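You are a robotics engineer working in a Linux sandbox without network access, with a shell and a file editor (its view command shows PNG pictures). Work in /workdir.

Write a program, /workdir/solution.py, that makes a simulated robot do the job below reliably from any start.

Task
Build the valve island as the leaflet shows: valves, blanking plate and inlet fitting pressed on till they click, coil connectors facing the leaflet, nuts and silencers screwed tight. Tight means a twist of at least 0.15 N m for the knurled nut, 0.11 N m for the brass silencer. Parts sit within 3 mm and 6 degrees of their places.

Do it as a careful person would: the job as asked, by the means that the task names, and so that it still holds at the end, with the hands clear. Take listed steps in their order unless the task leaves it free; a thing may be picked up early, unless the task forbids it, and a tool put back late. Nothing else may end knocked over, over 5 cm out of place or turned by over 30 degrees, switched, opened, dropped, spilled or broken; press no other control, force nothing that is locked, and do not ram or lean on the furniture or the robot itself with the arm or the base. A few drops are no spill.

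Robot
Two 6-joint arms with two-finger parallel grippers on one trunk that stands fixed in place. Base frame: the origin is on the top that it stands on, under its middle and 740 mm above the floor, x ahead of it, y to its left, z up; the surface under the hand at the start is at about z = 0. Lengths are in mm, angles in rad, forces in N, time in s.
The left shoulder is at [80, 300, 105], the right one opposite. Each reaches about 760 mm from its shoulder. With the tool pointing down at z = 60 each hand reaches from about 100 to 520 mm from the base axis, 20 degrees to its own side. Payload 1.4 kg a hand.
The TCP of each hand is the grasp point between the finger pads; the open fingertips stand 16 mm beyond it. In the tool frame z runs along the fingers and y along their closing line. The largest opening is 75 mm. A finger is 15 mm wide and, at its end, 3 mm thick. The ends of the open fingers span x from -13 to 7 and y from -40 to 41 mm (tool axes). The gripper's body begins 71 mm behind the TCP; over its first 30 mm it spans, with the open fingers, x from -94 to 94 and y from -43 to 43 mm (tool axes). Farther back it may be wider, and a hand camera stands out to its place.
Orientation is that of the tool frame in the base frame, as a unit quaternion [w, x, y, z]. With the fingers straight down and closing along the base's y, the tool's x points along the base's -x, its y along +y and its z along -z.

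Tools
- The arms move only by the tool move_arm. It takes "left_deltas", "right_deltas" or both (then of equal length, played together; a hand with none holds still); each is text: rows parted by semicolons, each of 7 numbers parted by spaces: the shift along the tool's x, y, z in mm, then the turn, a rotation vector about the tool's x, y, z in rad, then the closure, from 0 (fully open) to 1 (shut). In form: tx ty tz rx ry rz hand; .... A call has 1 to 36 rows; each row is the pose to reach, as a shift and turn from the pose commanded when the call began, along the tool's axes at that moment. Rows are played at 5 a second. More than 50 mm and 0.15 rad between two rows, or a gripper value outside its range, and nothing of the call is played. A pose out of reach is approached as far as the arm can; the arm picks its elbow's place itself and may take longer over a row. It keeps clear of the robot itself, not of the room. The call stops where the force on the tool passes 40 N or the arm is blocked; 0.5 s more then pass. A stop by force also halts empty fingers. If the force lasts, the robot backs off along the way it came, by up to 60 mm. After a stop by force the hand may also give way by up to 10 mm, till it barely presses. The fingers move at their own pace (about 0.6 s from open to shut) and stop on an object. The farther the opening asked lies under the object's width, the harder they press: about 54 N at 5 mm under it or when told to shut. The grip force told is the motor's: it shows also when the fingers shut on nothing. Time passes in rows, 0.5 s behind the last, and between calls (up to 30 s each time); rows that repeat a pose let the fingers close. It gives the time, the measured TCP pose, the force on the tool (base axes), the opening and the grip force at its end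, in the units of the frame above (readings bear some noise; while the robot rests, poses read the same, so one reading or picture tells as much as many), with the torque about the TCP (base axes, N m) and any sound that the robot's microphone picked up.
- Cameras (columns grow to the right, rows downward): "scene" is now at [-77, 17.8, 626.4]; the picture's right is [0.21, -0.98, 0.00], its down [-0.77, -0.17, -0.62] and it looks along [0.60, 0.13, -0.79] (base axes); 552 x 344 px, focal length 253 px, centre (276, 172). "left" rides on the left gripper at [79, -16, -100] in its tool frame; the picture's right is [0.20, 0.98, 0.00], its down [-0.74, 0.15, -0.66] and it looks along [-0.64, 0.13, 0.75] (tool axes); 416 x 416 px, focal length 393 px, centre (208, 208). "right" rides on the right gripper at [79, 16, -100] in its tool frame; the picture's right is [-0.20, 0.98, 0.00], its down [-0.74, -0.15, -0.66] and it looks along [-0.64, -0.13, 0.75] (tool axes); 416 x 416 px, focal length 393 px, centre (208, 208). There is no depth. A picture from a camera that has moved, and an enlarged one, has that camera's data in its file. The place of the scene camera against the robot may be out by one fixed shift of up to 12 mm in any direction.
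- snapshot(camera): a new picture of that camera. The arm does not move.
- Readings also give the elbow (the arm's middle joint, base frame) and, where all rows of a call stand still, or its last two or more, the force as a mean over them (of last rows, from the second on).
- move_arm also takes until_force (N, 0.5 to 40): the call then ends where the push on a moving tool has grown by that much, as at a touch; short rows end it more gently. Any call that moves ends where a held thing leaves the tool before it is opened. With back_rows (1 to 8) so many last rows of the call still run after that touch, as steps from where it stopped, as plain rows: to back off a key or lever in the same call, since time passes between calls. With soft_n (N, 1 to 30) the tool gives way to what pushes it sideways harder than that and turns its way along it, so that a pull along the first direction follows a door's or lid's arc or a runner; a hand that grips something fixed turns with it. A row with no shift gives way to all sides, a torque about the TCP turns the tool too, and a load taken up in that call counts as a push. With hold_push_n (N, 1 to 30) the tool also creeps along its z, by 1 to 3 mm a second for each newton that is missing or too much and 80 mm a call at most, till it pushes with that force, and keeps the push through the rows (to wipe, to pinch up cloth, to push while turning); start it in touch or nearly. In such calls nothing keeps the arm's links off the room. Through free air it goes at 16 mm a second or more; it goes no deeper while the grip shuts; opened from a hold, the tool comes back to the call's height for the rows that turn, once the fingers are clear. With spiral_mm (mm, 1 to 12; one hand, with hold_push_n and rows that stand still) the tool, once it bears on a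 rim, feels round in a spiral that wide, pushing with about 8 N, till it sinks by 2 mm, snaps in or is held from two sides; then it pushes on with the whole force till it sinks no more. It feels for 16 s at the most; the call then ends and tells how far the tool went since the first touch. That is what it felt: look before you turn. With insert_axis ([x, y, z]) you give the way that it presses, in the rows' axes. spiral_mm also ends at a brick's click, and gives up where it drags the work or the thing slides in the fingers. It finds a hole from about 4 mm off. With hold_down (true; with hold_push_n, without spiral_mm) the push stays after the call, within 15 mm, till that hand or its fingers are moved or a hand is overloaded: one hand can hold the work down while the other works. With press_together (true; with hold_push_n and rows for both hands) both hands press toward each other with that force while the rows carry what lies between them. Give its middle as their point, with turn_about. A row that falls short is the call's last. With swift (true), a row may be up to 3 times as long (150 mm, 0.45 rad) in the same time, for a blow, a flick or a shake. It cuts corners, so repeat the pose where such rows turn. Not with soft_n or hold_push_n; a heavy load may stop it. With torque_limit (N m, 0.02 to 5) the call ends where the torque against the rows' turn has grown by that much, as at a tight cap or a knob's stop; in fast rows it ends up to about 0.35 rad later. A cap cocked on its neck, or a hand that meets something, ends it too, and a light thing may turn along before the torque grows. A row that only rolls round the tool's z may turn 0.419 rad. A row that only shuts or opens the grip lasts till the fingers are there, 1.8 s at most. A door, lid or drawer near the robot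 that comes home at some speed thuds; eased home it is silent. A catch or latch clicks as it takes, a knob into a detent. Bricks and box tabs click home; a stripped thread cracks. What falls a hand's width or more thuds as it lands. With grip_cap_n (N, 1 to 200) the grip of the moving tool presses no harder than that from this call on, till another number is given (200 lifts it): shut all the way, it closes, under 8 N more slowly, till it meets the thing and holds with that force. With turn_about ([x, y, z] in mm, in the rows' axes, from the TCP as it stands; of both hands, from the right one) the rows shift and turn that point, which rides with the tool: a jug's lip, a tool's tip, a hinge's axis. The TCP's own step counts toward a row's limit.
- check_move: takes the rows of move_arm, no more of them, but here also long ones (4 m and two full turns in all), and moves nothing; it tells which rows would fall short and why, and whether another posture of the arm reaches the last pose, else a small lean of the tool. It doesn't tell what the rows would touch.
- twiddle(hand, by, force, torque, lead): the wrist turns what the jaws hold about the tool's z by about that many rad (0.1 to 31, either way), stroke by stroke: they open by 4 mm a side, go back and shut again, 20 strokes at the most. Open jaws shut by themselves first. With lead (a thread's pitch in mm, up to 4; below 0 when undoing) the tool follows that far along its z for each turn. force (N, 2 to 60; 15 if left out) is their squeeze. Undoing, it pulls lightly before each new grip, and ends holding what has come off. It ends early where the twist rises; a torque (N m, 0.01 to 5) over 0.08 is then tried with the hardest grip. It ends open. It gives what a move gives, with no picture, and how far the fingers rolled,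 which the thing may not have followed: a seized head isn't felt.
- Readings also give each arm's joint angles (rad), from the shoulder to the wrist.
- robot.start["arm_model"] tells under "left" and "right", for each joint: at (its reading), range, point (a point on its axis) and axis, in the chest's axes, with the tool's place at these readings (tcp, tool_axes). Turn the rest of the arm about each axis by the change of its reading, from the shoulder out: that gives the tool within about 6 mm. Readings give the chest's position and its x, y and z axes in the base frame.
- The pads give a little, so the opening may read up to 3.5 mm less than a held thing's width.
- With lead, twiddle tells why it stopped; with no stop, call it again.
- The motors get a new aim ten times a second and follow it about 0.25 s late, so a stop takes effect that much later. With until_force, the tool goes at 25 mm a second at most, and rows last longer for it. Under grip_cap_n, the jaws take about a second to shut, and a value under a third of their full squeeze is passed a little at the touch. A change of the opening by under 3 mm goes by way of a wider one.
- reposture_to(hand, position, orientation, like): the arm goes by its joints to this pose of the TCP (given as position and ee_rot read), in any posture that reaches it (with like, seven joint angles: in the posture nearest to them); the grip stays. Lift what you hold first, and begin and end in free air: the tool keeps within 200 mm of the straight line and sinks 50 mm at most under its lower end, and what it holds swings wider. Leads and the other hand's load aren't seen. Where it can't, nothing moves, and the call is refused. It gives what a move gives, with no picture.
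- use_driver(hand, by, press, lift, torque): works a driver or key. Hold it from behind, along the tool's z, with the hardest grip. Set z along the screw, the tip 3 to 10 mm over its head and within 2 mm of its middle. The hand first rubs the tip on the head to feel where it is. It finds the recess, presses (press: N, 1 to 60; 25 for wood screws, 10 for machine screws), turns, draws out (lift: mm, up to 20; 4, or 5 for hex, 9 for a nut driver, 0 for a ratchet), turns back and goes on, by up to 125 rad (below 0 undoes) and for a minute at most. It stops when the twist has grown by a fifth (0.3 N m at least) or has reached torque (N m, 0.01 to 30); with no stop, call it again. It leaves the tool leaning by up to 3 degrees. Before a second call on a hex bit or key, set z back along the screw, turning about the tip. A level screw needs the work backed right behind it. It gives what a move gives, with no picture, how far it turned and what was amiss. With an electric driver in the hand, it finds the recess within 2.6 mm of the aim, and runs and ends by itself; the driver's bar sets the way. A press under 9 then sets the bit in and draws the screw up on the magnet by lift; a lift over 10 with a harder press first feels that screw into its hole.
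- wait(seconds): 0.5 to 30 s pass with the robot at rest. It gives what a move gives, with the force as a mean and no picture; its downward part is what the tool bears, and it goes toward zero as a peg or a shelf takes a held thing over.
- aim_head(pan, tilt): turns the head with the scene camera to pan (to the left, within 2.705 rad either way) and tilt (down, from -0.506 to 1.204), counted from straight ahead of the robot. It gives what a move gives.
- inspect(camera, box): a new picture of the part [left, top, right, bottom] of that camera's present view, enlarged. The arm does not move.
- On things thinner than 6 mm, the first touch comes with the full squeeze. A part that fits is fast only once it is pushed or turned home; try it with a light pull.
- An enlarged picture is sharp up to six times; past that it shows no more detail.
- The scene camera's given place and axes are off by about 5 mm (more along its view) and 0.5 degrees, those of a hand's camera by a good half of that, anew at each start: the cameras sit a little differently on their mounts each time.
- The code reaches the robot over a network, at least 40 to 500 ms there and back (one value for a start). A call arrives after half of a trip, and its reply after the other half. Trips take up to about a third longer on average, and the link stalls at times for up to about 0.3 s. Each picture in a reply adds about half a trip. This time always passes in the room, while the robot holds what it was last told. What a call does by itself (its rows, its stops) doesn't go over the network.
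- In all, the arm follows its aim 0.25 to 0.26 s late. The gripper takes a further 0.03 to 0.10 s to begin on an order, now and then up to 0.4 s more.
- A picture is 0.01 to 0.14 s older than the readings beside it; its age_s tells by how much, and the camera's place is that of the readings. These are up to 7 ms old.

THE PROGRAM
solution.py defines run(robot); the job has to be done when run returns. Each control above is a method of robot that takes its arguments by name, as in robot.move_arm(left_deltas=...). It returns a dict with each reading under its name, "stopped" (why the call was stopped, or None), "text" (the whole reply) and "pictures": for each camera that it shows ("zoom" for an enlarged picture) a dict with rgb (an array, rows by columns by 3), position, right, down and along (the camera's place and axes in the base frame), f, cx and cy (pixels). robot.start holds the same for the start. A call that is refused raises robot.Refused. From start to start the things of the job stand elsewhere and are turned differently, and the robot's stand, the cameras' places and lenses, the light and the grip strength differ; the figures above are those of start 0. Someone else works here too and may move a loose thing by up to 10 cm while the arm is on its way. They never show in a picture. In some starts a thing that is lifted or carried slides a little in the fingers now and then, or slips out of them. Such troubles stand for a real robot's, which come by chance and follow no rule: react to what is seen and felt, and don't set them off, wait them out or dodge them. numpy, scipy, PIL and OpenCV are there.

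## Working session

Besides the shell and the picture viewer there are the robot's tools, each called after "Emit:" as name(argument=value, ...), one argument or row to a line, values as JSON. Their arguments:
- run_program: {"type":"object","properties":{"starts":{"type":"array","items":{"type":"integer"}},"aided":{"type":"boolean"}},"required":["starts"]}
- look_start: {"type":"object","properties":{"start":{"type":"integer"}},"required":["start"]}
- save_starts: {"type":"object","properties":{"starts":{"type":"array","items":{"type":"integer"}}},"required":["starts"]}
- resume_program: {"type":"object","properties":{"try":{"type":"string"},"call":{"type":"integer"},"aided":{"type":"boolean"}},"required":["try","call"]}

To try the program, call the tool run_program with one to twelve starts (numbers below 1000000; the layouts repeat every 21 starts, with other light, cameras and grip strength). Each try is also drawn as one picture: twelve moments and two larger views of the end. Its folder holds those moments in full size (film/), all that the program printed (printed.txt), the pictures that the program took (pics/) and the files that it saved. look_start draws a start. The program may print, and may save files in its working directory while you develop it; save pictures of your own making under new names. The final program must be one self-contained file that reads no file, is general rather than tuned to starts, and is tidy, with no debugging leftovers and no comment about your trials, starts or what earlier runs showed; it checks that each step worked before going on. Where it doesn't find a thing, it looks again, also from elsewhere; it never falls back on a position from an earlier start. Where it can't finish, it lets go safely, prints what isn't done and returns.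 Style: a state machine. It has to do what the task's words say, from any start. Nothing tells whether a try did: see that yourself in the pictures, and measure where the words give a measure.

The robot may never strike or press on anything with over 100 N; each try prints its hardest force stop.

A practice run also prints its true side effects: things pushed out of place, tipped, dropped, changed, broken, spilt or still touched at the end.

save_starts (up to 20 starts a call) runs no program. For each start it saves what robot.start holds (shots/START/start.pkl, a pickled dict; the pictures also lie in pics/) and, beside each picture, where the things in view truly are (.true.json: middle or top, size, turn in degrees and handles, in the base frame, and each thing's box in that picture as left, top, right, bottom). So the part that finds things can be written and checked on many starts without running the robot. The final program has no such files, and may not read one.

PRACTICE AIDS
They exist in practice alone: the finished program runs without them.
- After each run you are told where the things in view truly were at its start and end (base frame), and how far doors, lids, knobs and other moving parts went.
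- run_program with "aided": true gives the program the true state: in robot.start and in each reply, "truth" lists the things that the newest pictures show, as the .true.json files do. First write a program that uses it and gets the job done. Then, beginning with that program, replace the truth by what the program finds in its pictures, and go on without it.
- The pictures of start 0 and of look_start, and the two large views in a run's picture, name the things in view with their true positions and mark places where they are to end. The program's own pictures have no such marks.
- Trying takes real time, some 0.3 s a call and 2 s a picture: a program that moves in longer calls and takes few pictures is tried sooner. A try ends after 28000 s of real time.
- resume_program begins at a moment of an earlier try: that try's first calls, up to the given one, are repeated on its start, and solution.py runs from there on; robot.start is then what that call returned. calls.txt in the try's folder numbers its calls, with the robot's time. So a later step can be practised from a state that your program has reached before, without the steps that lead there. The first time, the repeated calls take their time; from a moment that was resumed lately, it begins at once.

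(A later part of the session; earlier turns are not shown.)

```bash
cd /workdir && cat src/a_* src/b_* src/e_*
```

```text
"""Builds the valve island that the leaflet shows.

Lengths are in mm, angles in rad, poses are 4 x 4 matrices. The job is a state machine (class Job, at the
end of the file); above it stand the shapes, the vision, the arms and the planning that it uses.
"""
import collections
import contextlib
import enum
import functools
import itertools
import math
import re

import cv2
import numpy as np

cv2.setNumThreads(1)

# ----------------------------------------------------------------------------------------------------------
# Poses
# ----------------------------------------------------------------------------------------------------------

DEG = math.pi / 180
UP = np.array([0.0, 0.0, 1.0])


def spin(axis, a):
    """The rotation about x, y or z (axis 0, 1 or 2) by an angle, or one for each of many angles."""
    i, j = (axis + 1) % 3, (axis + 2) % 3
    R = np.zeros(np.shape(a) + (3, 3))
    R[..., axis, axis] = 1
    R[..., i, i] = R[..., j, j] = np.cos(a)
    R[..., j, i] = np.sin(a)
    R[..., i, j] = -R[..., j, i]
    return R


rx, ry, rz = (functools.partial(spin, axis) for axis in range(3))


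def rot(vector):
    return cv2.Rodrigues(np.asarray(vector, float))[0]


def rotvec(T):
    """Rotation vector of a pose or rotation matrix, exact for small angles too."""
    R = T[:3, :3]
    axis = np.array([R[2, 1] - R[1, 2], R[0, 2] - R[2, 0], R[1, 0] - R[0, 1]]) / 2
    sine, cosine = norm(axis), (np.trace(R) - 1) / 2
    if cosine < -0.9:
        return cv2.Rodrigues(np.ascontiguousarray(R))[0].ravel()
    return axis * (math.atan2(sine, cosine) / sine) if sine > 1e-12 else axis


def pose(R=np.eye(3), p=(0, 0, 0)):
    T = np.zeros(R.shape[:-2] + (4, 4))
    T[..., :3, :3], T[..., :3, 3], T[..., 3, 3] = R, p, 1
    return T


def shift(x=0.0, y=0.0, z=0.0):
    return pose(p=(x, y, z))


def inv(T):
    return pose(T[:3, :3].T, -T[:3, :3].T @ T[:3, 3])


def apply(T, points):
    return np.asarray(points, float) @ T[:3, :3].T + T[:3, 3]


def norm(v):
    return np.sqrt(np.sum(np.square(v), axis=-1))


def unit(v):
    return v / np.maximum(norm(v), 1e-12)[..., None]


def wrap(a):
    return (a + math.pi) % (2 * math.pi) - math.pi


def yaw_of(T):
    return math.atan2(T[1, 0], T[0, 0])


def about(R, point):
    """The rotation R about a point."""
    return pose(R, point - R @ point)


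def nudge(T, d):
    """T shifted by d[:3] and turned about its own origin by d[3:], both in the outer frame's axes."""
    return pose(rot(d[3:]) @ T[:3, :3], T[:3, 3] + d[:3])


def offset(T, origin):
    """The d for which nudge(origin, d) is T."""
    return np.r_[T[:3, 3] - origin[:3, 3], rotvec(T[:3, :3] @ origin[:3, :3].T)]


def apart(A, B, lever=50.0):
    """How far one pose or many lie from the pose B, a turn counting by what it does at the end of a lever."""
    turned = 3 - np.sum(A[..., :3, :3] * B[:3, :3], (-1, -2))
    return np.sqrt(norm(A[..., :3, 3] - B[:3, 3]) ** 2 + lever ** 2 * np.abs(turned))


def spun_like(T, model):
    """T turned about its own z till its x lies as near as it can to that of the model."""
    return T @ pose(rz(yaw_of(inv(T) @ model)))


def align(a, b):
    """The least rotation that takes the unit vector a to b."""
    axis = np.cross(a, b)
    return rot(unit(axis) * math.atan2(norm(axis), a @ b))


# ----------------------------------------------------------------------------------------------------------
# Shapes
# ----------------------------------------------------------------------------------------------------------

class Solid:
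    """A convex body between two rings of corners. A smooth one shows its side edges only as an outline."""

    def __init__(self, low, high, colour=None, smooth=False, fillet=0.0):
        low, high = np.asarray(low, float), np.asarray(high, float)
        n = len(low)
        self.corners, self.colour, self.smooth, self.fillet = np.vstack([low, high]), colour, smooth, fillet
        self.centre = self.corners.mean(0)
        self.radius = norm(self.corners - self.centre).max()
        self.faces = [[i, (i + 1) % n, n + (i + 1) % n, n + i] for i in range(n)]
        self.faces += [list(range(n)), list(range(n, 2 * n))]
        planes = []
        for face in self.faces:
            ring = self.corners[face]
            normal = unit(np.cross(ring - ring[0], np.roll(ring, -1, 0) - ring[0]).sum(0))
            normal = normal * np.sign(normal @ (ring.mean(0) - self.centre))
            planes.append([*normal, (ring @ normal).max()])
        self.planes = np.array(planes)
        edges = [(i, (i + 1) % n, i, n, 0) for i in range(n)]
        edges += [(n + i, n + (i + 1) % n, i, n + 1, 0) for i in range(n)]
        edges += [(i, n + i, i, (i - 1) % n, int(smooth)) for i in range(n)]
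        self.edges = np.array(edges)

    def moved(self, T):
        return Solid(*np.split(apply(T, self.corners), 2), self.colour, self.smooth, self.fillet)

    def facing(self, eye):
        return self.planes[:, :3] @ eye > self.planes[:, 3]

    def seen_edges(self, eye):
        """For each edge in sight: its two ends, and the shift to where its rounding makes it appear."""
        front = self.facing(eye)
        a, b = front[self.edges[:, 2]], front[self.edges[:, 3]]
        seen = np.where(self.edges[:, 4], a ^ b, a | b)
        ends, normals = self.corners[self.edges[seen, :2]], self.planes[self.edges[seen, 2:4], :3].sum(1)
        outward = np.cross(ends[:, 1] - ends[:, 0], ends[:, 0] - eye)
        outward = np.where((a ^ b)[seen, None], outward * np.sign(np.sum(outward * normals, 1))[:, None], normals)
        return np.concatenate([ends, (self.fillet * (unit(outward) - normals))[:, None]], 1)

    def hides(self, points, eye, grow):
        """Which points this body, grown on all sides, hides from the eye."""
        hidden = np.zeros(len(points), bool)
        rays = points - eye
        near = norm(np.cross(unit(rays), self.centre - eye)) < self.radius + 2 * max(grow, 0)
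        if near.any():
            room = self.planes[:, 3] + grow - self.planes[:, :3] @ eye
            pace = rays[near] @ self.planes[:, :3].T
            t = room / np.where(np.abs(pace) < 1e-9, 1e-9, pace)
            enter = np.where(pace <= -1e-9, t, 0).max(1)
            hidden[near] = enter < np.where(pace > -1e-9, t, 1).min(1).clip(None, 1)
        return hidden


def rectangle(x0, x1, y0, y1, z):
    return np.array([[x0, y0, z], [x1, y0, z], [x1, y1, z], [x0, y1, z]], float)


def circle(r, z, x=0.0, y=0.0, n=24, phase=0.0):
    a = phase + np.arange(n) * 2 * math.pi / n
    r = r / math.cos(math.pi / n) ** (0.7 if n > 6 else 1)
    return np.c_[x + r * np.cos(a), y + r * np.sin(a), np.full(n, float(z))]


def box(x0, x1, y0, y1, z0, z1, colour=None, fillet=0.0):
    return Solid(rectangle(x0, x1, y0, y1, z0), rectangle(x0, x1, y0, y1, z1), colour, fillet=fillet)


def drum(r, z0, z1, colour=None, x=0.0, y=0.0, top=None, n=24):
    return Solid(circle(r, z0, x, y, n), circle(top or r, z1, x, y, n), colour, smooth=True)


def hexagon(flats, z0, z1, colour):
    return Solid(*(circle(flats / 2, z, n=6, phase=math.pi / 2) for z in (z0, z1)), colour)


class Shape:
    """Solids, with flat marks on them: rings that run counter-clockwise as seen from outside, and a colour."""

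    def __init__(self, solids, marks=()):
        self.solids, self.marks = list(solids), list(marks)
        self.corners = np.vstack([s.corners for s in self.solids])
        self.low, self.high = self.corners.min(0), self.corners.max(0)
        self.centre = (self.low + self.high) / 2
        self.radius = norm(self.corners - self.centre).max()
        self.mark_normals = [np.cross(r[1] - r[0], r[2] - r[1]) for r, _ in self.marks]
        self.stack_axis = np.ptp([s.centre for s in self.solids], axis=0).argmax()

    def rim(self):
        """Points all along the edges."""
        spacing = 3 + self.radius / 20
        points = np.vstack([np.linspace(a, b, int(norm(b - a) / spacing) + 2)
                            for s in self.solids for a, b in s.corners[s.edges[:, :2]]])
        points = np.vstack([self.corners, points])
        return points[np.unique(np.round(points / 2.5), axis=0, return_index=True)[1]]

    def distance(self, points):
        """A lower bound of each point's distance; below zero inside."""
        return functools.reduce(np.minimum, ((s.planes[:, :3] @ points.T - s.planes[:, 3:]).max(0) for s in self.solids))

    def seen_marks(self, eye):
        return [m for m, normal in zip(self.marks, self.mark_normals) if normal @ (eye - m[0][0]) > 0]

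    def seen_edges(self, eye):
        rings = [np.stack([ring, np.roll(ring, -1, 0), 0 * ring], 1) for ring, _ in self.seen_marks(eye)]
        return np.concatenate([s.seen_edges(eye) for s in self.solids] + rings)

    def hides(self, points, eye, grow):
        hidden = np.zeros(len(points), bool)
        if (norm(np.cross(unit(points - eye), self.centre - eye)) < self.radius + 2 * max(grow, 0)).any():
            for solid in self.solids:
                hidden |= solid.hides(points, eye, grow)
        return hidden


class Outline:
    """Lines through rows of points that are in sight from anywhere; it is fitted like a shape."""

    def __init__(self, lines):
        self.edges = np.array([(a, b, 0 * a) for line in np.array(lines, float) for a, b in zip(line, line[1:])])

    def seen_edges(self, eye):
        return self.edges

    def hides(self, points, eye, grow):
        return np.zeros(len(points), bool)


def gap(things, others, most=30.0):
    """The least distance between two lists of (shape, pose), as far as it is under most."""
    for (a, A, *_), (b, B, *_) in itertools.product(things, others):
        between = A[:3, :3] @ a.centre + A[:3, 3] - B[:3, :3] @ b.centre - B[:3, 3]
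        if between @ between < (a.radius + b.radius + most) ** 2:
            D = inv(B) @ A
            for shape, points in ((b, apply(D, a.rim)), (a, (b.rim - D[:3, 3]) @ D[:3, :3])):
                points = points[((points > shape.low - max(most, 0)) & (points < shape.high + max(most, 0))).all(1)]
                if len(points):
                    most = min(most, shape.distance(points).min())
    return most


def lowest(things):
    return min((shape.corners @ T[2, :3]).min() + T[2, 3] for shape, T in things)


# ----------------------------------------------------------------------------------------------------------
# The arms
# ----------------------------------------------------------------------------------------------------------

UPPER_ARM, FOREARM, FOREARM_BEND, WRIST_LINK = 264.0, math.hypot(245, 60), math.atan2(60, 245), 74.0
SHOULDER_OUT, SHOULDER_UP = 20.0, 105.0
WRIST_TO_TCP = np.array([44.0, 0.0, 166.3])
PAD, TIP = np.array([-2.0, 0.0, 8.0]), np.array([1.0, 0.0, 16.0])
FULL_OPENING, EMPTY = 75.0, 4.0

# What separates the true arm from its motors: six joint offsets, a shift and a tilt of its foot against the head
# camera's view, and the sag of the three pitch joints. The robot's readings are set to be right in one posture.
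ERROR_USUAL = np.r_[0, 0, 0, -2 * DEG, np.zeros(10)]
ERROR_SPREAD = np.r_[np.array([1, 1, 1, 3.5, 2, 3]) * DEG, 9, 9, 5, np.array([0.4, 0.4, 0.4, 0.4, 0.5]) * DEG]
TRUE_POSTURE = np.array([0.0, 0.44, 1.33, 1.38, 0.0, 0.0])

# The joints are springs (N mm per rad) with friction: they stop short of their aim, and a pulse must pass a floor.
STIFFNESS = np.array([80, 80, 80, 10, 10, 10]) * 1000.0
FRICTION_LAG = np.array([0.38, 0.16, 0.88, 0.68, 0.72, 0.74]) * DEG
PULSE_FLOOR, PULSE_GAIN = np.array([1.35, 1.45, 1.4, 1.05, 1.05, 1.18]), np.array([1.6, 1.35, 1.45, 2.1, 2.2, 1.9])


class Trouble(Exception):
    """A step did not work; the state machine decides what to do about it."""


def quaternion_matrix(q):
    q = np.asarray(q, float)
    return rot(unit(q[1:]) * 2 * math.atan2(norm(q[1:]), q[0]))


def matrix_quaternion(T):
    v = rotvec(T)
    return [math.cos(norm(v) / 2), *map(float, unit(v) * math.sin(norm(v) / 2))]


def pointing_down(yaw, tilt=0.0):
    """The tool's orientation with its fingers down, their ends swung by tilt toward the heading yaw."""
    return rz(yaw) @ ry(math.pi - tilt)


class Arm:
    """One arm. Its joints q are: azimuth, shoulder, elbow, wrist pitch, wrist swing and roll, alike on both sides."""

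    def __init__(self, robot, side):
        self.robot, self.side = robot, side
        self.sign = -1 if side == "left" else 1
        self.foot = np.r_[robot.start["arm_model"][side]["point"][0][:2], 0.0]
        ranges = np.array(robot.start["arm_model"][side]["range"])[[0, 1, 3, 4, 5, 6]]
        ranges[0], ranges[4] = np.sort(self.sign * ranges[0]), ranges[4] - math.pi / 2
        ranges[2, 0] = FOREARM_BEND + 4 * DEG
        self.low, self.high = ranges.T
        self.errors, self.bias, self.stand = ERROR_USUAL, self.reading_bias(ERROR_USUAL), self.foot_error(ERROR_USUAL)
        self.sightings, self.mount_support = [], 0.5
        self.opening, self.clicks = FULL_OPENING, []
        self.table, self.load, self.calibrated = None, None, False
        self.note(robot.start)
        self.commanded = self.told
        self.swung_out, self.drawn_in = self.parking(-self.sign * 70 * DEG, 262), self.parking(self.q[0], 142)
        self.home = self.drawn_in
        self.mount = self.told_mount = inv(self.told) @ Picture(robot.start["pictures"][side]).camera

    # Kinematics

    def link_poses(self, q):
        """The upper arm at the shoulder, the forearm at the elbow, the wrist and the tool, for one posture or many."""
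        azimuth, shoulder, elbow, pitch, swing, roll = np.transpose(q)
        turn, hand = rz(azimuth), rx(swing) @ rz(roll)
        upper = pose(turn @ ry(shoulder), self.foot + turn @ [SHOULDER_OUT, 0, SHOULDER_UP])
        fore = upper @ pose(ry(elbow), (0, 0, UPPER_ARM))
        wrist = fore @ pose(ry(pitch), (-FOREARM * math.sin(FOREARM_BEND), 0, FOREARM * math.cos(FOREARM_BEND)))
        return upper, fore, wrist, wrist @ pose(hand, hand @ WRIST_TO_TCP + WRIST_LINK * UP)

    def tool_pose(self, q):
        return self.link_poses(q)[3]

    def joints_for(self, T):
        """The inverse of tool_pose, for one pose or many; where one is out of reach, the arm stretches toward it."""
        x, y, z = (T[..., :3, 3] - T[..., :3, :3] @ WRIST_TO_TCP - self.foot).T
        radius, rows = np.hypot(x, y), np.swapaxes(T.T, 0, 1)
        ahead, aside = (x * rows[0] + y * rows[1]) / radius, (x * rows[1] - y * rows[0]) / radius
        pitch = np.arctan2(ahead[2], rows[2, 2]) % (2 * math.pi)
        out, up = radius - SHOULDER_OUT - WRIST_LINK * np.sin(pitch), z - SHOULDER_UP - WRIST_LINK * np.cos(pitch)
        cosine = (out * out + up * up - UPPER_ARM ** 2 - FOREARM ** 2) / (2 * UPPER_ARM * FOREARM)
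        bend = np.arccos(np.clip(cosine, -1, 1))
        shoulder = np.arctan2(out, up) - np.arctan2(FOREARM * np.sin(bend), UPPER_ARM + FOREARM * np.cos(bend))
        elbow = bend + FOREARM_BEND
        return np.array([np.arctan2(y, x), shoulder, elbow, pitch - shoulder - elbow,
< truncated lines 358-388 >
...y, and the least room that they have to their ends."""
        true = self.joints_for(inv(self.stand) @ T)
        q = true - self.joint_errors(true - self.errors[:6], self.errors)
        return q, self.rooms(q).min(-1)

    def solve(self, T, margin=DEG):
        q, room = self.postures(T)
        if np.min(room) < margin:
            raise Trouble("a pose is out of reach")
        return q

    def above(self, T, heights):
        """Postures at these heights over the pose T; the tool leans where it has to, and backs off the arm's base."""
        out = (T[:3, 3] - self.foot) * [1, 1, 0]
        leaning = np.array([nudge(T, np.r_[0, 0, 0, np.cross(unit(out), UP) * lean * DEG]) for lean in range(45)])
        way = UP + np.clip((150 - norm(out)) / 50, 0, 1) * (unit(out) - T[:3, 1] * (unit(out) @ T[:3, 1]))
        options = (self.postures(shift(*way * height) @ leaning) for height in heights)
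        return [q[np.argmax(np.minimum(room, 2.5 * DEG))] for q, room in options]

    def parking(self, azimuth, radius):
        return self.joints_for(pose(pointing_down(azimuth), self.foot + rz(azimuth) @ [radius, 0, 140]))

    def shapes_at(self, poses, opening):
        hand = (finger_shape(round(opening)), GRIPPER, CAMERAS[self.side])
        return [(shape, poses[3]) for shape in hand] + list(zip(LINKS, poses))[::-1]

    def body(self, q, opening):
        """The shapes of the fingers, the gripper, the camera, the wrist, the forearm and the upper arm."""
        return self.shapes_at(self.stand @ np.array(self.link_poses(q + self.joint_errors(q, self.errors))), opening)

    def self_gap(self, q, arms):
        """How far, as the robot reckons it, the hand keeps off the pole, the arm's own base and the other arm, parked."""
        body = self.shapes_at(self.link_poses(self.reckoned(q)), 40)
        robot = [(POLE, pose()), body[5]] + [(FOOT, shift(*arm.foot)) for arm in arms]
        robot += [link for arm in arms if arm is not self for link in arm.body(arm.home, arm.width)]
        return gap(body[:4], robot, 45)

    def jacobian(self, q, point=(0, 0, 0)):
        """Shift of a point of the tool, and turn of the tool, for each joint."""
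        at = shift(*point)
        here = self.true_pose(q) @ at
        return np.array([offset(T, here) for T in self.true_pose(q + 1e-5 * np.eye(6)) @ at]).T / 1e-5

    @property
    def q(self):
        return self.joints_for(self.bias @ self.told)

    @property
    def aim(self):
        return self.joints_for(self.bias @ self.commanded)

    @property
    def tool(self):
        return self.true_pose(self.q)

    def learn(self, tool, spread):
        """Takes in where the camera says that the tool truly is, and fits the arm's errors to all such sightings."""
        spread = spread + np.diag(np.array([0.8, 0.8, 0.8, 0.004, 0.004, 0.004]) ** 2)
        others = [s for s in self.sightings if apart(s[0], self.told, 200) > 30]
        self.sightings = others[:4] + others[4:][-12:] + [(self.told, tool, np.linalg.inv(np.linalg.cholesky(spread)))]
        told, seen, whitening = zip(*self.sightings)

        def misses(scaled):
            errors = ERROR_USUAL + scaled * ERROR_SPREAD
            q = self.joints_for(self.reading_bias(errors) @ told)
            expected = self.foot_error(errors) @ self.tool_pose(q + self.joint_errors(q, errors))
            return np.array([white @ offset(a, b) for white, a, b in zip(whitening, seen, expected)])

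        scaled = (self.errors - ERROR_USUAL) / ERROR_SPREAD
        for turn in range(3):
            miss = misses(scaled)
            trust = 1 / np.sqrt(1 + (norm(miss) / 6) ** 2) if turn else np.ones(len(miss))
            J = np.array([((misses(scaled + d) - miss) * trust[:, None]).ravel() / 1e-4
                          for d in 1e-4 * np.eye(len(scaled))]).T
            scaled = scaled - np.linalg.solve(J.T @ J + np.eye(len(scaled)),
                                              J.T @ (miss * trust[:, None]).ravel() + scaled)
        self.errors = ERROR_USUAL + scaled * ERROR_SPREAD
        self.bias, self.stand = self.reading_bias(self.errors), self.foot_error(self.errors)

    # Readings and pictures

    def note(self, reply):
        self.told = pose(quaternion_matrix(reply[self.side + "_ee_rot"]), reply[self.side + "_position"])
        self.width, self.squeeze = reply[self.side + "_gripper_width"], reply[self.side + "_grasp_force"]
        self.force, self.moment = np.array(reply[self.side + "_ft_force"]), np.array(reply[self.side + "_moment"])
        self.text, self.stopped = reply["text"], reply["stopped"]
        self.listen(reply)

    def listen(self, reply):
        """Notes where the hand was when a catch was heard to take hold (snap) or to let go (pop)."""
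        sounds = re.findall(r"snap|pop", " ".join(re.findall(r"heard:.*", reply["text"])))
        self.clicks += [(apply(self.tool, PAD), sound) for sound in sorted(sounds, reverse=True)]

    def picture(self, points=None, margin=0.0):
        """A picture of the hand's camera once it has stopped swaying, enlarged round these points if any are given."""
        for _ in range(4):
            if points is None:
                reply = self.robot.snapshot(camera=self.side)
            else:
                whole = Picture(self.robot.start["pictures"][self.side], self.tool @ self.mount)
                reply = self.robot.inspect(camera=self.side, box=zoom_box(whole, points, margin))
            picture = Picture(reply["pictures"][self.side if points is None else "zoom"])
            self.listen(reply)
            before, self.told = self.told, picture.camera @ inv(self.told_mount)
            picture.camera = self.tool @ self.mount
            if apart(before, self.told, 200) < 3:
                break
            trace("swaying", apart(before, self.told, 200))
            self.note(self.robot.wait(seconds=0.5))
        return picture

    def covers(self, margin=1.0):
        """The fingers, the gripper and the load, as things that hide edges from the hand's camera."""
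        load = [(self.load.shape, self.tool @ self.load.T, margin)] if self.load else []
        return [(finger_shape(round(self.width, 1)), self.tool, margin), (GRIPPER, self.tool, margin)] + load

    def find_fingers(self):
        """Finds the camera's true place on the hand from the open fingertips."""
        tool, outline = self.tool, fingertip_outline(self.width)
        tips = apply(tool, [[0, side * self.width / 2, 6] for side in (-1, 1)])
        pictures, fits = [self.picture(tip, 18) for tip in tips], []
        for tip, picture in zip(tips, pictures):
            slid = apply(search(outline, tool, picture, tip, 11, grain=0.5) @ inv(tool), tip) - tip
            fits.append(fit_edges(outline, shift(*slid) @ tool, pictures, [4, 4, 4, 1e-5, 1e-5, 1e-5], reach=4, rounds=7))
        fit = max(fits, key=lambda f: f.support)
        trace("finger fit", [f.support for f in fits])
        show("finger0", pictures[0], [(outline, fit.T)])
        show("finger1", pictures[1], [(outline, fit.T)])
        if fit.support > self.mount_support:
            self.mount, self.mount_support = inv(fit.T) @ tool @ self.mount, fit.support

    # Moving

    def anchor(self):
        """Makes the pose that the arm stands in the commanded one, so that the next rows start from a known pose."""
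        T = self.tool_pose(np.clip(self.joints_for(self.told), self.low + DEG, self.high - DEG))
        try:
            self.note(self.robot.reposture_to(hand=self.side, position=T[:3, 3].tolist(),
                                              orientation=matrix_quaternion(T)))
            self.commanded = T
        except self.robot.Refused:
            if self.stopped or "out of reach" in self.text:
                self.commanded = self.told

    def rows(self, poses, openings):
        """The text that commands these poses; a turn runs on past half a circle, rather than jump to the other side."""
        rows, turn = [], np.zeros(3)
        for D, opening in zip(inv(self.commanded) @ poses, openings):
            turns = rotvec(D) - np.outer([0, 2 * math.pi], unit(rotvec(D)))
            turn = turns[norm(turns - turn).argmin()]
            rows.append(" ".join(f"{v:.6f}" for v in (*D[:3, 3], *turn, 1 - opening / FULL_OPENING)))
        return "; ".join(rows)

    def in_steps(self, path, pace=1):
        """The poses to command for a row of postures, with as many put between as the length of a row asks for."""
        steps = [self.commanded]
        for a, b in zip([self.aim, *path], path):
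            n, excess = 0, 2.0
            while excess > 1:
                n = max(n + 1, int(n * excess))
                poses = self.tool_pose(self.reckoned(np.linspace(a, b, n + 1)).clip(self.low + 0.004, self.high - 0.004))
                moves = np.array([offset(B, A) for A, B in zip(poses, poses[1:])])
                excess = max(norm(moves[:, :3]).max() / 42, norm(moves[:, 3:]).max() / 0.13) / pace
            steps += list(poses[1:])
        return np.array(steps[1:])

    def play(self, path, opening=None, pace=1.0, **options):
        """Commands a row of joint postures, with what it takes to bear the load. False if the arm fell short."""
        if self.load:
            path = [self.pushing(q, -WEIGHTS[self.load.kind], self.load.middle) for q in path]
        if pace > 1:
            options["swift"] = True
        steps = self.in_steps(path, pace)
        wanted = np.atleast_1d(self.opening if opening is None else opening).clip(0, FULL_OPENING)
        openings = np.r_[wanted, np.full(len(steps) - len(wanted), wanted[-1])]
        for i in range(0, len(steps), 36):
            rows = self.rows(steps[i:i + 36], openings[i:i + 36])
            self.note(self.robot.move_arm(**{self.side + "_deltas": rows}, **options))
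            self.commanded, self.opening = steps[i:i + 36][-1], float(openings[i:i + 36][-1])
            if self.load and self.width < EMPTY:
                raise Trouble(f"the {self.load.kind} has slipped out")
            if self.stopped and "blocked" not in self.stopped:
                raise Trouble(f"the {self.side} arm was stopped: {self.stopped}")
            if self.stopped or "out of reach" in self.text:
                self.anchor()
                return False
        return True

    def permits(self, path, last=36):
        """Whether the robot, which keeps the arm off itself, would play so many last rows of a path in full."""
        steps = self.in_steps(path, 2.5)
        if len(steps) > 36:
            steps = np.concatenate([steps[np.linspace(0, len(steps) - 11, 26).astype(int)], steps[-10:]])
        reply = self.robot.check_move(**{self.side + "_deltas": self.rows(steps, [self.opening] * len(steps))})
        short = re.search(r"fall short: row [\d, ]*?(\d+) \(", reply["text"])
        return not short or int(short[1]) <= len(steps) - last

    @staticmethod
    def lag(q, ways):
        """How far friction holds each joint back when it moves these ways; it grows with the weight on the joint."""
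        upper, fore, hand = np.sin(np.cumsum(q[1:4]) - [0, FOREARM_BEND, 0])
        weight = np.abs([0, upper + 0.7 * fore + 0.15 * hand, 1, hand, 0, 0])
        return ways * (FRICTION_LAG + weight * ([0, 1.02, 0, 0.2, 0, 0] - ways * [0, 0.22, 0.1, 0.15, 0, 0]) * DEG)

    def settle(self, T, point=(0, 0, 0), across=0.4, along=2.0, turn=1.0 * DEG):
        """Brings a point of the tool to where the pose T has it, within so much across and along the way it dips.

        Friction holds a joint against small commands, so it is tapped along by short pulses, and only as many
        joints as the remaining miss needs are moved.
        """
        def excess(d):
            return max(norm(d[:2]), abs(d[2]), norm(d[3:]))

        boost = np.ones(6)
        for _ in range(12):
            q = self.q
            J, measure = self.jacobian(q, point), np.eye(6)
            measure[:2, 2] = -J[:2, 1] / J[2, 1]
            measure /= np.array([across, across, along, turn, turn, turn])[:, None]
            J, miss = measure @ J, measure @ offset(T @ shift(*point), self.tool @ shift(*point))
            if excess(miss) < 1:
                return True
            for joints in ([3, 4], [0, 3], [0, 3, 4, 5], [0, 1, 3, 4, 5], [0, 1, 2, 3, 4, 5]):
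                free = np.isin(range(6), joints)
                for _ in range(2):
                    A = J * free
                    step = np.linalg.solve(A.T @ A + np.eye(6) / (6 * DEG) ** 2, A.T @ miss)
                    free &= self.rooms(q + step + self.lag(q, np.sign(step))) > 0
                if excess(miss - J @ step) < 0.75:
                    break
            step *= min(1.0, 2.5 * DEG / np.abs(step).max()) * (np.abs(step) > 0.03 * DEG)
            lag = self.lag(q, np.sign(step)) * boost
            rows = [lag * PULSE_FLOOR + PULSE_GAIN * step]
            if np.abs(step[:3]).max() > 0.6 * DEG:
                rows = [lag + step * share for share in (0.5, 1, 1)]
            if not step.any() or not self.play(q + [*rows, step]):
                return False
            short = (step - (self.q - q)) * np.sign(step) / (np.abs(step) + 0.1 * DEG)
            boost = (boost + 0.18 * short.clip(-1, 1)).clip(0.6, 1.7)
        return False

    def line(self, start, end, step):
        """Joint postures along the straight way between two true poses of the tool."""
        d = offset(end, start)
        n = int(max(norm(d[:3]) / step, norm(d[3:]) / 0.1)) + 1
        return self.solve(np.array([nudge(start, d * (i + 1) / n) for i in range(n)]), 0.0)

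    def follow(self, path, opening=None, pace=1.0):
        """Plays a path with each joint sent ahead by what friction holds it back."""
        ways = np.clip(np.diff([self.q, *path], axis=0) / (0.4 * DEG), -1, 1)
        ahead = [q + 0.9 * self.lag(q, way) for q, way in zip(path, ways)]
        return self.play(ahead + [ahead[-1], path[-1]], opening, pace)

    def dip(self, depth, point):
        """Lowers a point of the tool by the shoulder alone, which keeps it from drifting sideways; below zero it rises."""
        q, shoulder = self.q, np.eye(6)[1]
        angle = -depth / self.jacobian(q, point)[2, 1]
        lag, shares = self.lag(q, np.sign(angle) * shoulder), np.linspace(0, 1, int(abs(depth) / 2) + 2)[1:]
        self.play([q + lag + shoulder * angle * share for share in shares])

    def pushing(self, q, force, point):
        """The aim with which a point of the tool bears down with this force while the joints stand at q."""
        return q - self.jacobian(q, point)[2] * force / STIFFNESS

    def push(self, force, point):
        aim = self.pushing(self.q, force, point)
        self.play([*np.linspace(self.aim, aim, 4)[1:], aim])

    def grip(self, openings, force=200.0):
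        """Moves the fingers through these openings while the joints rest where they are."""
        return self.play([self.q] * len(openings), openings, grip_cap_n=force)
```

```bash
cd /workdir && sed -n 86,122p src/e_arm.py; cat src/c_parts.py src/h_world.py
```

```text
        shoulder = np.arctan2(out, up) - np.arctan2(FOREARM * np.sin(bend), UPPER_ARM + FOREARM * np.cos(bend))
        elbow = bend + FOREARM_BEND
        return np.array([np.arctan2(y, x), shoulder, elbow, pitch - shoulder - elbow,
                         -np.arcsin(np.clip(aside[2], -1, 1)), np.arctan2(aside[0], aside[1])]).T

    @staticmethod
    def joint_errors(q, errors):
        levers = np.sin(np.cumsum(q[..., 1:4], -1) - [0, FOREARM_BEND, 0]) - [0, 1, 0]
        loads = levers @ np.array([[1, 0, 0], [0.5, 1, 0], [0.2, 0.4, 1]])
        return errors[:6] + (errors[11:] * loads) @ np.eye(3, 6, 1)

    def foot_error(self, errors):
        R = rx(errors[9]) @ ry(errors[10])
        return pose(R, self.foot + errors[6:9] - R @ self.foot)

    def reading_bias(self, errors):
        """The shift from the tool's pose as the robot tells it to where the motors alone would put it."""
        q = TRUE_POSTURE
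        return shift(*(self.tool_pose(q) - self.tool_pose(q + self.joint_errors(q, errors)))[:3, 3])

    def true_pose(self, q):
        return self.stand @ self.tool_pose(q + self.joint_errors(q, self.errors))

    def reckoned(self, q):
        """The joints as the robot reckons them; it is these that it keeps within their ranges and off itself."""
        return self.joints_for(inv(self.bias) @ self.tool_pose(q))

    def rooms(self, q):
        """How far each joint is from its ends; the elbow needs more room toward the straight arm."""
        both = np.array([q + self.joint_errors(q, self.errors), self.reckoned(q)])
        return np.minimum((both - self.low) / [1, 1, 4, 1, 1, 1], self.high - both).min(0)

    def postures(self, T):
        """The joints that truly bring the tool to one pose or many, and the least room that they have to their ends."""
        true = self.joints_for(inv(self.stand) @ T)
        q = true - self.joint_errors(true - self.errors[:6], self.errors)
        return q, self.rooms(q).min(-1)
# ----------------------------------------------------------------------------------------------------------
# The things of the job. A part's frame lies in the middle of its underside.
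# ----------------------------------------------------------------------------------------------------------

DECK = 40.0
STATIONS = -115.0 + 46.0 * np.arange(5)
EXHAUSTS, INLET = (-165.0, 165.0), 118.0
STEM_Y, COIL_HOLE_Y = 19.1, -6.0
VALVE_COLOURS = ("blue", "red", "green", "yellow")


def manifold_shape():
    """Its x runs along it and its y toward the leaflet."""
    solids, marks = [box(-185, 185, -38, 38, 6, DECK, "steel")], []
    for x in STATIONS:
        marks.append((rectangle(x - 12.5, x + 12.5, -34, 34, DECK + 0.3), "black"))
        marks += [(circle(2.5, DECK + 0.3, x, y, 12), "steel") for y in (-9, 0, 9)]
        solids += [drum(r, DECK + 5, DECK + 7.2, "steel", x, y, r - 1.25, 12) for y, r in ((-20, 4), (20, 2.75))]
    for x in (*EXHAUSTS, INLET):
        marks += [(circle(5.25, DECK, x), "black"), (rectangle(x - 14, x + 14, -31.5, -22.5, DECK), "white")]
    return Shape(solids, marks)


def valve_shape(colour):
    return Shape([box(-12.9, 12.9, -35, 35, 0.4, 28, colour, 0.6), box(-12.9, 12.9, -34.5, 1.8, 28, 34, colour, 0.6),
                  drum(4.35, 28, 55.8, "chrome", y=STEM_Y, n=16), drum(3.85, 55.8, 64.2, "chrome", y=STEM_Y, n=16),
                  drum(3.85, 64.2, 66, "chrome", y=STEM_Y, top=3, n=16)],
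                 [(rectangle(-11, 11, -31.1, -22.8, 34.1), "white"), (circle(2.85, 34.3, 0, -8, 12), "black")])


MANIFOLD = manifold_shape()
SHAPES = {colour: valve_shape(colour) for colour in VALVE_COLOURS}
SHAPES["plate"] = Shape([box(-12.9, 12.9, -35, 35, 0.4, 16, "grey", 0.6)],
                        [(rectangle(-11, 11, -31.1, -22.8, 16.1), "white")])
SHAPES["coil"] = Shape([box(-12, 12, -22, 10, 0, 28, "black", 1), box(-8.5, 8.5, 10, 22, 4, 24, "orange", 1.5)],
                       [(circle(4.8, 28, 0, COIL_HOLE_Y), "black")])
SHAPES["nut"] = Shape([drum(8, 0, 4, "steel"), drum(11.2, 4, 15.6, "steel")], [(circle(5.2, 16), "black")])
SHAPES["silencer"] = Shape([drum(4.5, 0, 9.5, "brass"), hexagon(18.2, 9.5, 17.2, "brass"),
                            drum(8.45, 17.2, 40.9, "bronze", top=8), drum(8, 40.9, 43, "bronze", top=6.5)])
SHAPES["fitting"] = Shape([drum(4.8, 1.5, 14.6, "chrome"), hexagon(17.5, 14.6, 20.7, "chrome"),
                           drum(8.83, 20.7, 36.5, "azure"), drum(8.3, 36.9, 39.7, "azure")],
                          [(circle(3.9, 40), "black")])
MAIN_COLOUR = {"plate": "grey", "coil": "black", "nut": "steel", "silencer": "bronze", "fitting": "azure",
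               **{colour: colour for colour in VALVE_COLOURS}}
COUNTS = {kind: {"coil": 4, "nut": 4, "silencer": 2}.get(kind, 1) for kind in SHAPES}
WEIGHTS = {"plate": 0.7, "coil": 0.7, "silencer": 0.4, "fitting": 0.2, "nut": 0.2, **dict.fromkeys(VALVE_COLOURS, 1.3)}
ROUND = ("nut", "silencer", "fitting")

MANIFOLD_BASE, OUTLETS = Shape([box(-208, 208, -32, 32, 0, 9, "black")]), Shape([box(-135, 89, -53, -38, 12, 32, "blue")])
RACK = Shape([box(-73, 73, -15, 15, 0, 26, "steel")], [(circle(5.75, 26, x), "black") for x in (-44, 0, 44)])
SHEET, SHEET_SLOPE = Shape([box(-210, 210, 0, 298, -1, 0)]), 60 * DEG
EASEL = Shape([Solid(*([(x, y, z), (x, 195, z), (x, 195, 266), (x, 148, 266)] for x in (-210, 210)), colour)
               for y, z, colour in ((-2, 0, "white"), (20, 39, "any"))])
BACK_BOARD = Shape([box(-720, 720, 468, 500, 0, 600)])
POLE = Shape([drum(50, 0, 12, n=12), box(-33, 33, -33, 33, 12, 75),
              Solid(circle(20, 0, n=8), circle(18, 560, -150, n=8))])


@functools.lru_cache(maxsize=None)
def rest_poses(kind):
    """The ways in which a part can lie on the table with its middle over the origin; upright comes first."""
    ups = [(0, 0, 1), (1, 0, 0), (0, 0.51, -0.86) if kind in VALVE_COLOURS else (0, 1e-6, -1)]
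    ups += [] if kind in ROUND else [(-1, 0, 0), (0, 1, 0), (0, -1, 0)]
    shape, turns = SHAPES[kind], [align(unit(np.array(up, float)), UP) for up in ups]
    return [pose(R, np.r_[-(R @ shape.centre)[:2], 0 if R[2, 2] == 1 else -lowest([(shape, pose(R))])]) for R in turns]


def finger_shape(width):
    """The fingers at this opening, in the tool's frame; the two tips come first."""
    def ring(side, z, inner, outer):
        return [(x, side * (width / 2 + y), z) for x, y in (*inner, *outer)]

    tips, roots = [], []
    for side in (-1, 1):
        end = ring(side, 16, [(-4, -0.1), (7, -0.1)], [(5, 3.6), (-4, 3.6)])
        pad = ring(side, -11, [(-30.8, 0.5), (7, 0.5)], [(7, 7.7), (-22, 7.7)])
        root = ring(side, -60, [(-75, 0.5), (7, 0.5)], [(7, 26), (-65, 26)])
        tips.append(Solid(end, pad))
        roots.append(Solid(pad, root))
    return Shape(tips + roots)


def fingertip_outline(width):
    """The fingertips against the background, as the hand's camera sees them."""
    corners = [(7, 7.3, -11), (5.5, 3.3, 15.6), (5.5, 2, 16.4), (6.3, 0, 15.8), (-4, -0.1, 16), (-30.8, 0.5, -11)]
    return Outline([[(x, side * (width / 2 + y), z) for x, y, z in corners] for side in (-1, 1)])


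GRIPPER = Shape([box(-99, 8, -43, 43, -92, -58), drum(32, -200, -92, x=-44, n=8)])
CAMERAS = {side: Shape([box(-13, 13, -14, 14, -15, 15).moved(pose(ry(-40 * DEG), (90, y, -115))),
                        Solid(rectangle(-17, -13, -12, 12, -136), rectangle(78, 88, y - 10, y + 10, -112))])
           for side, y in (("left", -18), ("right", 18))}
FOOT = Shape([box(-36, 36, -100, 100, 0, 8), drum(40, 8, 60, n=12), drum(58, 60, 140, n=12)])
LINKS = [Shape([box(-36, 36, -38, 38, -36, 264)]),
         Shape([box(-98, 45, -50, 50, -45, 90), box(-92, -28, -33, 33, 90, 278)]),
         Shape([box(-72, 34, -42, 42, -34, 108)])]


# ----------------------------------------------------------------------------------------------------------
# What is known of the workplace
# ----------------------------------------------------------------------------------------------------------

# How high over its place a part first meets the pins, the hole or the stem.
MEETS_AT = {"silencer": 9.0, "fitting": 13.0, "coil": 38.0, "nut": 10.0}

# The forces, in N, with which a part is pushed home, one after the other; a valve may be a tight fit.
PUSHES = {"coil": (3,), "fitting": (3, 5, 7, 10, 14), "plate": (4, 7, 10, 15, 20),
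          **dict.fromkeys(VALVE_COLOURS, (5, 9, 14, 19, 24, 29))}

# Of those that are screwed: the thread's length and pitch, how high up the fingertips take them, and N m for tight.
Thread = collections.namedtuple("Thread", "length pitch grip_height tight")
THREADS = {"silencer": Thread(5.0, 1.67, 20.0, 0.11), "nut": Thread(8.0, 1.25, 4.5, 0.15)}

CELL = 10.0
CELLS_X, CELLS_Y = np.arange(-700, 701, CELL), np.arange(-400, 401, CELL)


class Slot:
    """A place on the island, in the manifold's frame, and the leaflet's step in which it is filled."""

    def __init__(self, step, kind, x, y, z, under=None):
        self.step, self.kind, self.shape, self.seat, self.under = step, kind, SHAPES[kind], shift(x, y, z), under
        self.meets_at, self.thread = MEETS_AT.get(kind, 7.2), THREADS.get(kind)
        self.rests_at = self.thread.length if self.thread else 0.0
        self.clicks, self.pushes = not self.thread and kind != "coil", PUSHES.get(kind, ())
        self.filled = self.fast = self.done = self.snapped = False
        self.standing, self.or_else = self.rests_at, []

    def __str__(self):
        name = self.kind + " valve" * (self.kind in VALVE_COLOURS)
        return f"{name} on the {self.under}" if self.under else name


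def island_slots(order):
    slots = [Slot(2, "silencer", x, 0, DECK - 9) for x in EXHAUSTS] + [Slot(3, "fitting", INLET, 0, DECK - 14)]
    for x, kind in zip(STATIONS, order):
        slots.append(Slot(3 if kind == "plate" else 4, kind, x, 0, DECK))
        if kind != "plate":
            slots.append(Slot(5, "coil", x, STEM_Y - COIL_HOLE_Y, DECK + 28, slots[-1]))
            slots.append(Slot(6, "nut", x, STEM_Y, DECK + 56, slots[-1]))
    return sorted(slots, key=lambda s: s.step)


class World:
    """Things are (shape, pose, how far in mm the pose may be off)."""

    def __init__(self, arms):
        self.arms, self.M = arms, None
        self.fixtures, self.slots, self.loose = [], [], []
        self.not_found, self.failed_poses, self.barred_poses = [], [], {arm.side: [] for arm in arms}
        self.bare = np.zeros((len(CELLS_Y), len(CELLS_X)), bool)

    def fixed_things(self, but=()):
        things = self.fixtures + [(s.shape, self.M @ s.seat, 4) for s in self.slots if s.filled and s not in but]
        for arm in self.arms:
            if arm not in but:
                things += [(shape, T, 10) for shape, T in [(FOOT, shift(*arm.foot)), *arm.body(arm.q, arm.width)]]
        return things + [(POLE, self.arms[0].stand, 12)]

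    def obstacles(self, *but):
        """All things but these arms, parts and slots."""
        return self.fixed_things(but) + [(p.shape, p.T, 3) for p in self.loose if p not in but] + [(BACK_BOARD, self.M, 8)]

    def in_the_way_of(self, arm, *but):
        """The obstacles that an arm will have once the other one is parked."""
        other = next(a for a in self.arms if a is not arm)
        parked = [(FOOT, shift(*other.foot)), *other.body(other.home, other.width)]
        return self.obstacles(*but, *self.arms) + [(shape, T, 10) for shape, T in parked]

    def island(self):
        """The manifold with the parts on it that can sit in one way only, and the other parts on it."""
        exact = [s for s in self.slots if s.done and s.clicks and s.kind not in ROUND]
        solids = [solid.moved(s.seat) for s in exact for solid in s.shape.solids]
        marks = [(apply(s.seat, ring), colour) for s in exact for ring, colour in s.shape.marks]
        others = [(s.shape, self.M @ s.seat, 1.5) for s in self.slots if s.filled and s not in exact]
        return Shape(MANIFOLD.solids + solids, MANIFOLD.marks + marks), others

    def heed_clicks(self, arm, in_hand=None):
        """Takes in which catches have taken hold or let go, going by where the hand was."""
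        while arm.clicks:
            point, sound = arm.clicks.pop(0)
            slots = [s for s in self.slots if s.clicks and (s.filled or s is in_hand)]
            slots.sort(key=lambda s: abs(apply(inv(self.M @ s.seat), point)[0]))
            if sound == "pop":
                self.suspect(slots)
            elif slots:
                slots[0].fast, slots[0].snapped, slots[0].or_else = True, True, []

    @staticmethod
    def suspect(slots):
        """One of these has let go. The first is pressed anew, and only if that stays silent the next."""
        slots = [s for s in slots if s.fast]
        if slots:
            slots[0].fast, slots[0].done, slots[0].or_else = False, False, slots[1:]

    def left_over(self, kind):
        return COUNTS[kind] - sum(s.filled and s.kind == kind for s in self.slots)

    def missing(self):
        """The kinds of which fewer loose parts are known than there must be."""
        return [k for k in SHAPES if sum(p.kind == k and p.quality > CERTAIN for p in self.loose) < self.left_over(k)]

    def notice(self, viewer, picture, centre, span, in_doubt=None):
        """Takes in what a picture shows of the table within a square round the centre, and gives the parts there.

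        in_doubt: a part that is to be forgotten unless it is found anew.
        """
        def in_view(part):
            inside = np.abs((part.middle - centre) @ self.M[:3, :2]).max() < span
            return inside and picture.shows(picture.project(apply(part.T, part.shape.rim))).mean() > 0.7

        known = self.fixed_things([viewer]) + [(OUTLETS, self.M, 2)] + (viewer.covers(2) if viewer in self.arms else [])
        evidence = Evidence(picture, viewer.table, centre, known)
        pixels = plane_pixels(evidence.picture, self.M, CELLS_X, CELLS_Y)
        self.bare |= evidence.picture.shows(pixels) & (sample(evidence.table * ~evidence.covered, pixels) > 0.7)
        self.loose = [p for p in self.loose if not (in_view(p) and evidence.denies(p.shape, p.T))]
        kinds, expected = filter(self.left_over, SHAPES), filter(in_view, self.loose)
        found = list(filter(in_view, find_parts(evidence, kinds, centre, 1.4 * span, expected)))
        self.loose = [p for p in self.loose if p is not in_doubt]
        for part in found:
            rivals = [p for p in self.loose if p.overlaps(part)]
            if all(part.merit > p.merit * (0.5 if p.kind == part.kind else 1) for p in rivals):
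                self.loose = [p for p in self.loose if p not in rivals] + [part]
                for same in (p for p in rivals if p.kind == part.kind and apart(p.T, part.T) < 8):
                    part.checked, part.spaced = same.checked, same.spaced
        return [p for p in found if p in self.loose]

    def forget_surplus(self):
        """Keeps as many of each kind as there must be; what a close look did not find before counts less."""
        ranked = sorted(self.loose, key=lambda p: -p.quality / (1 + sum(map(p.overlaps, self.not_found))))
        self.loose = [p for kind in SHAPES for p in [p for p in ranked if p.kind == kind][:self.left_over(kind)]]

    def free_spots(self, part):
        """A few places on the bare table where this part could be set down, within easy reach of one arm or both."""
        free = cv2.morphologyEx(np.uint8(self.bare), cv2.MORPH_CLOSE, disc(2))
        for shape, T, _ in self.obstacles(part, *self.arms) + [(FOOT, shift(*arm.foot), 0) for arm in self.arms]:
            fill(free, (apply(inv(self.M) @ T, shape.corners)[:, :2] - [CELLS_X[0], CELLS_Y[0]]) / CELL, 0)
        room = CELL * cv2.distanceTransform(np.pad(free, 1), cv2.DIST_L2, 5)[1:-1, 1:-1].ravel()
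        points = apply(self.M, np.dstack(np.meshgrid(CELLS_X, CELLS_Y, 0)).reshape(-1, 3))
        near, far = (norm(points - arm.foot) for arm in self.arms)
        worth = 3 * np.minimum(room, part.shape.radius + 45) - 0.1 * norm(points - part.middle)
        worth[(room < part.shape.radius + 12) | (norm(points - POLE.centre * [1, 1, 0]) < 230)] = -np.inf
        spots = []
        for strain in (np.abs(near - 300), np.maximum(near, far), np.abs(near - 420), np.abs(near - 340)):
            best = np.argmax(worth - 0.6 * strain)
            if np.isfinite(worth[best]):
                spots.append(points[best])
                worth[norm(points - points[best]) < 60] = -np.inf
        return spots
```

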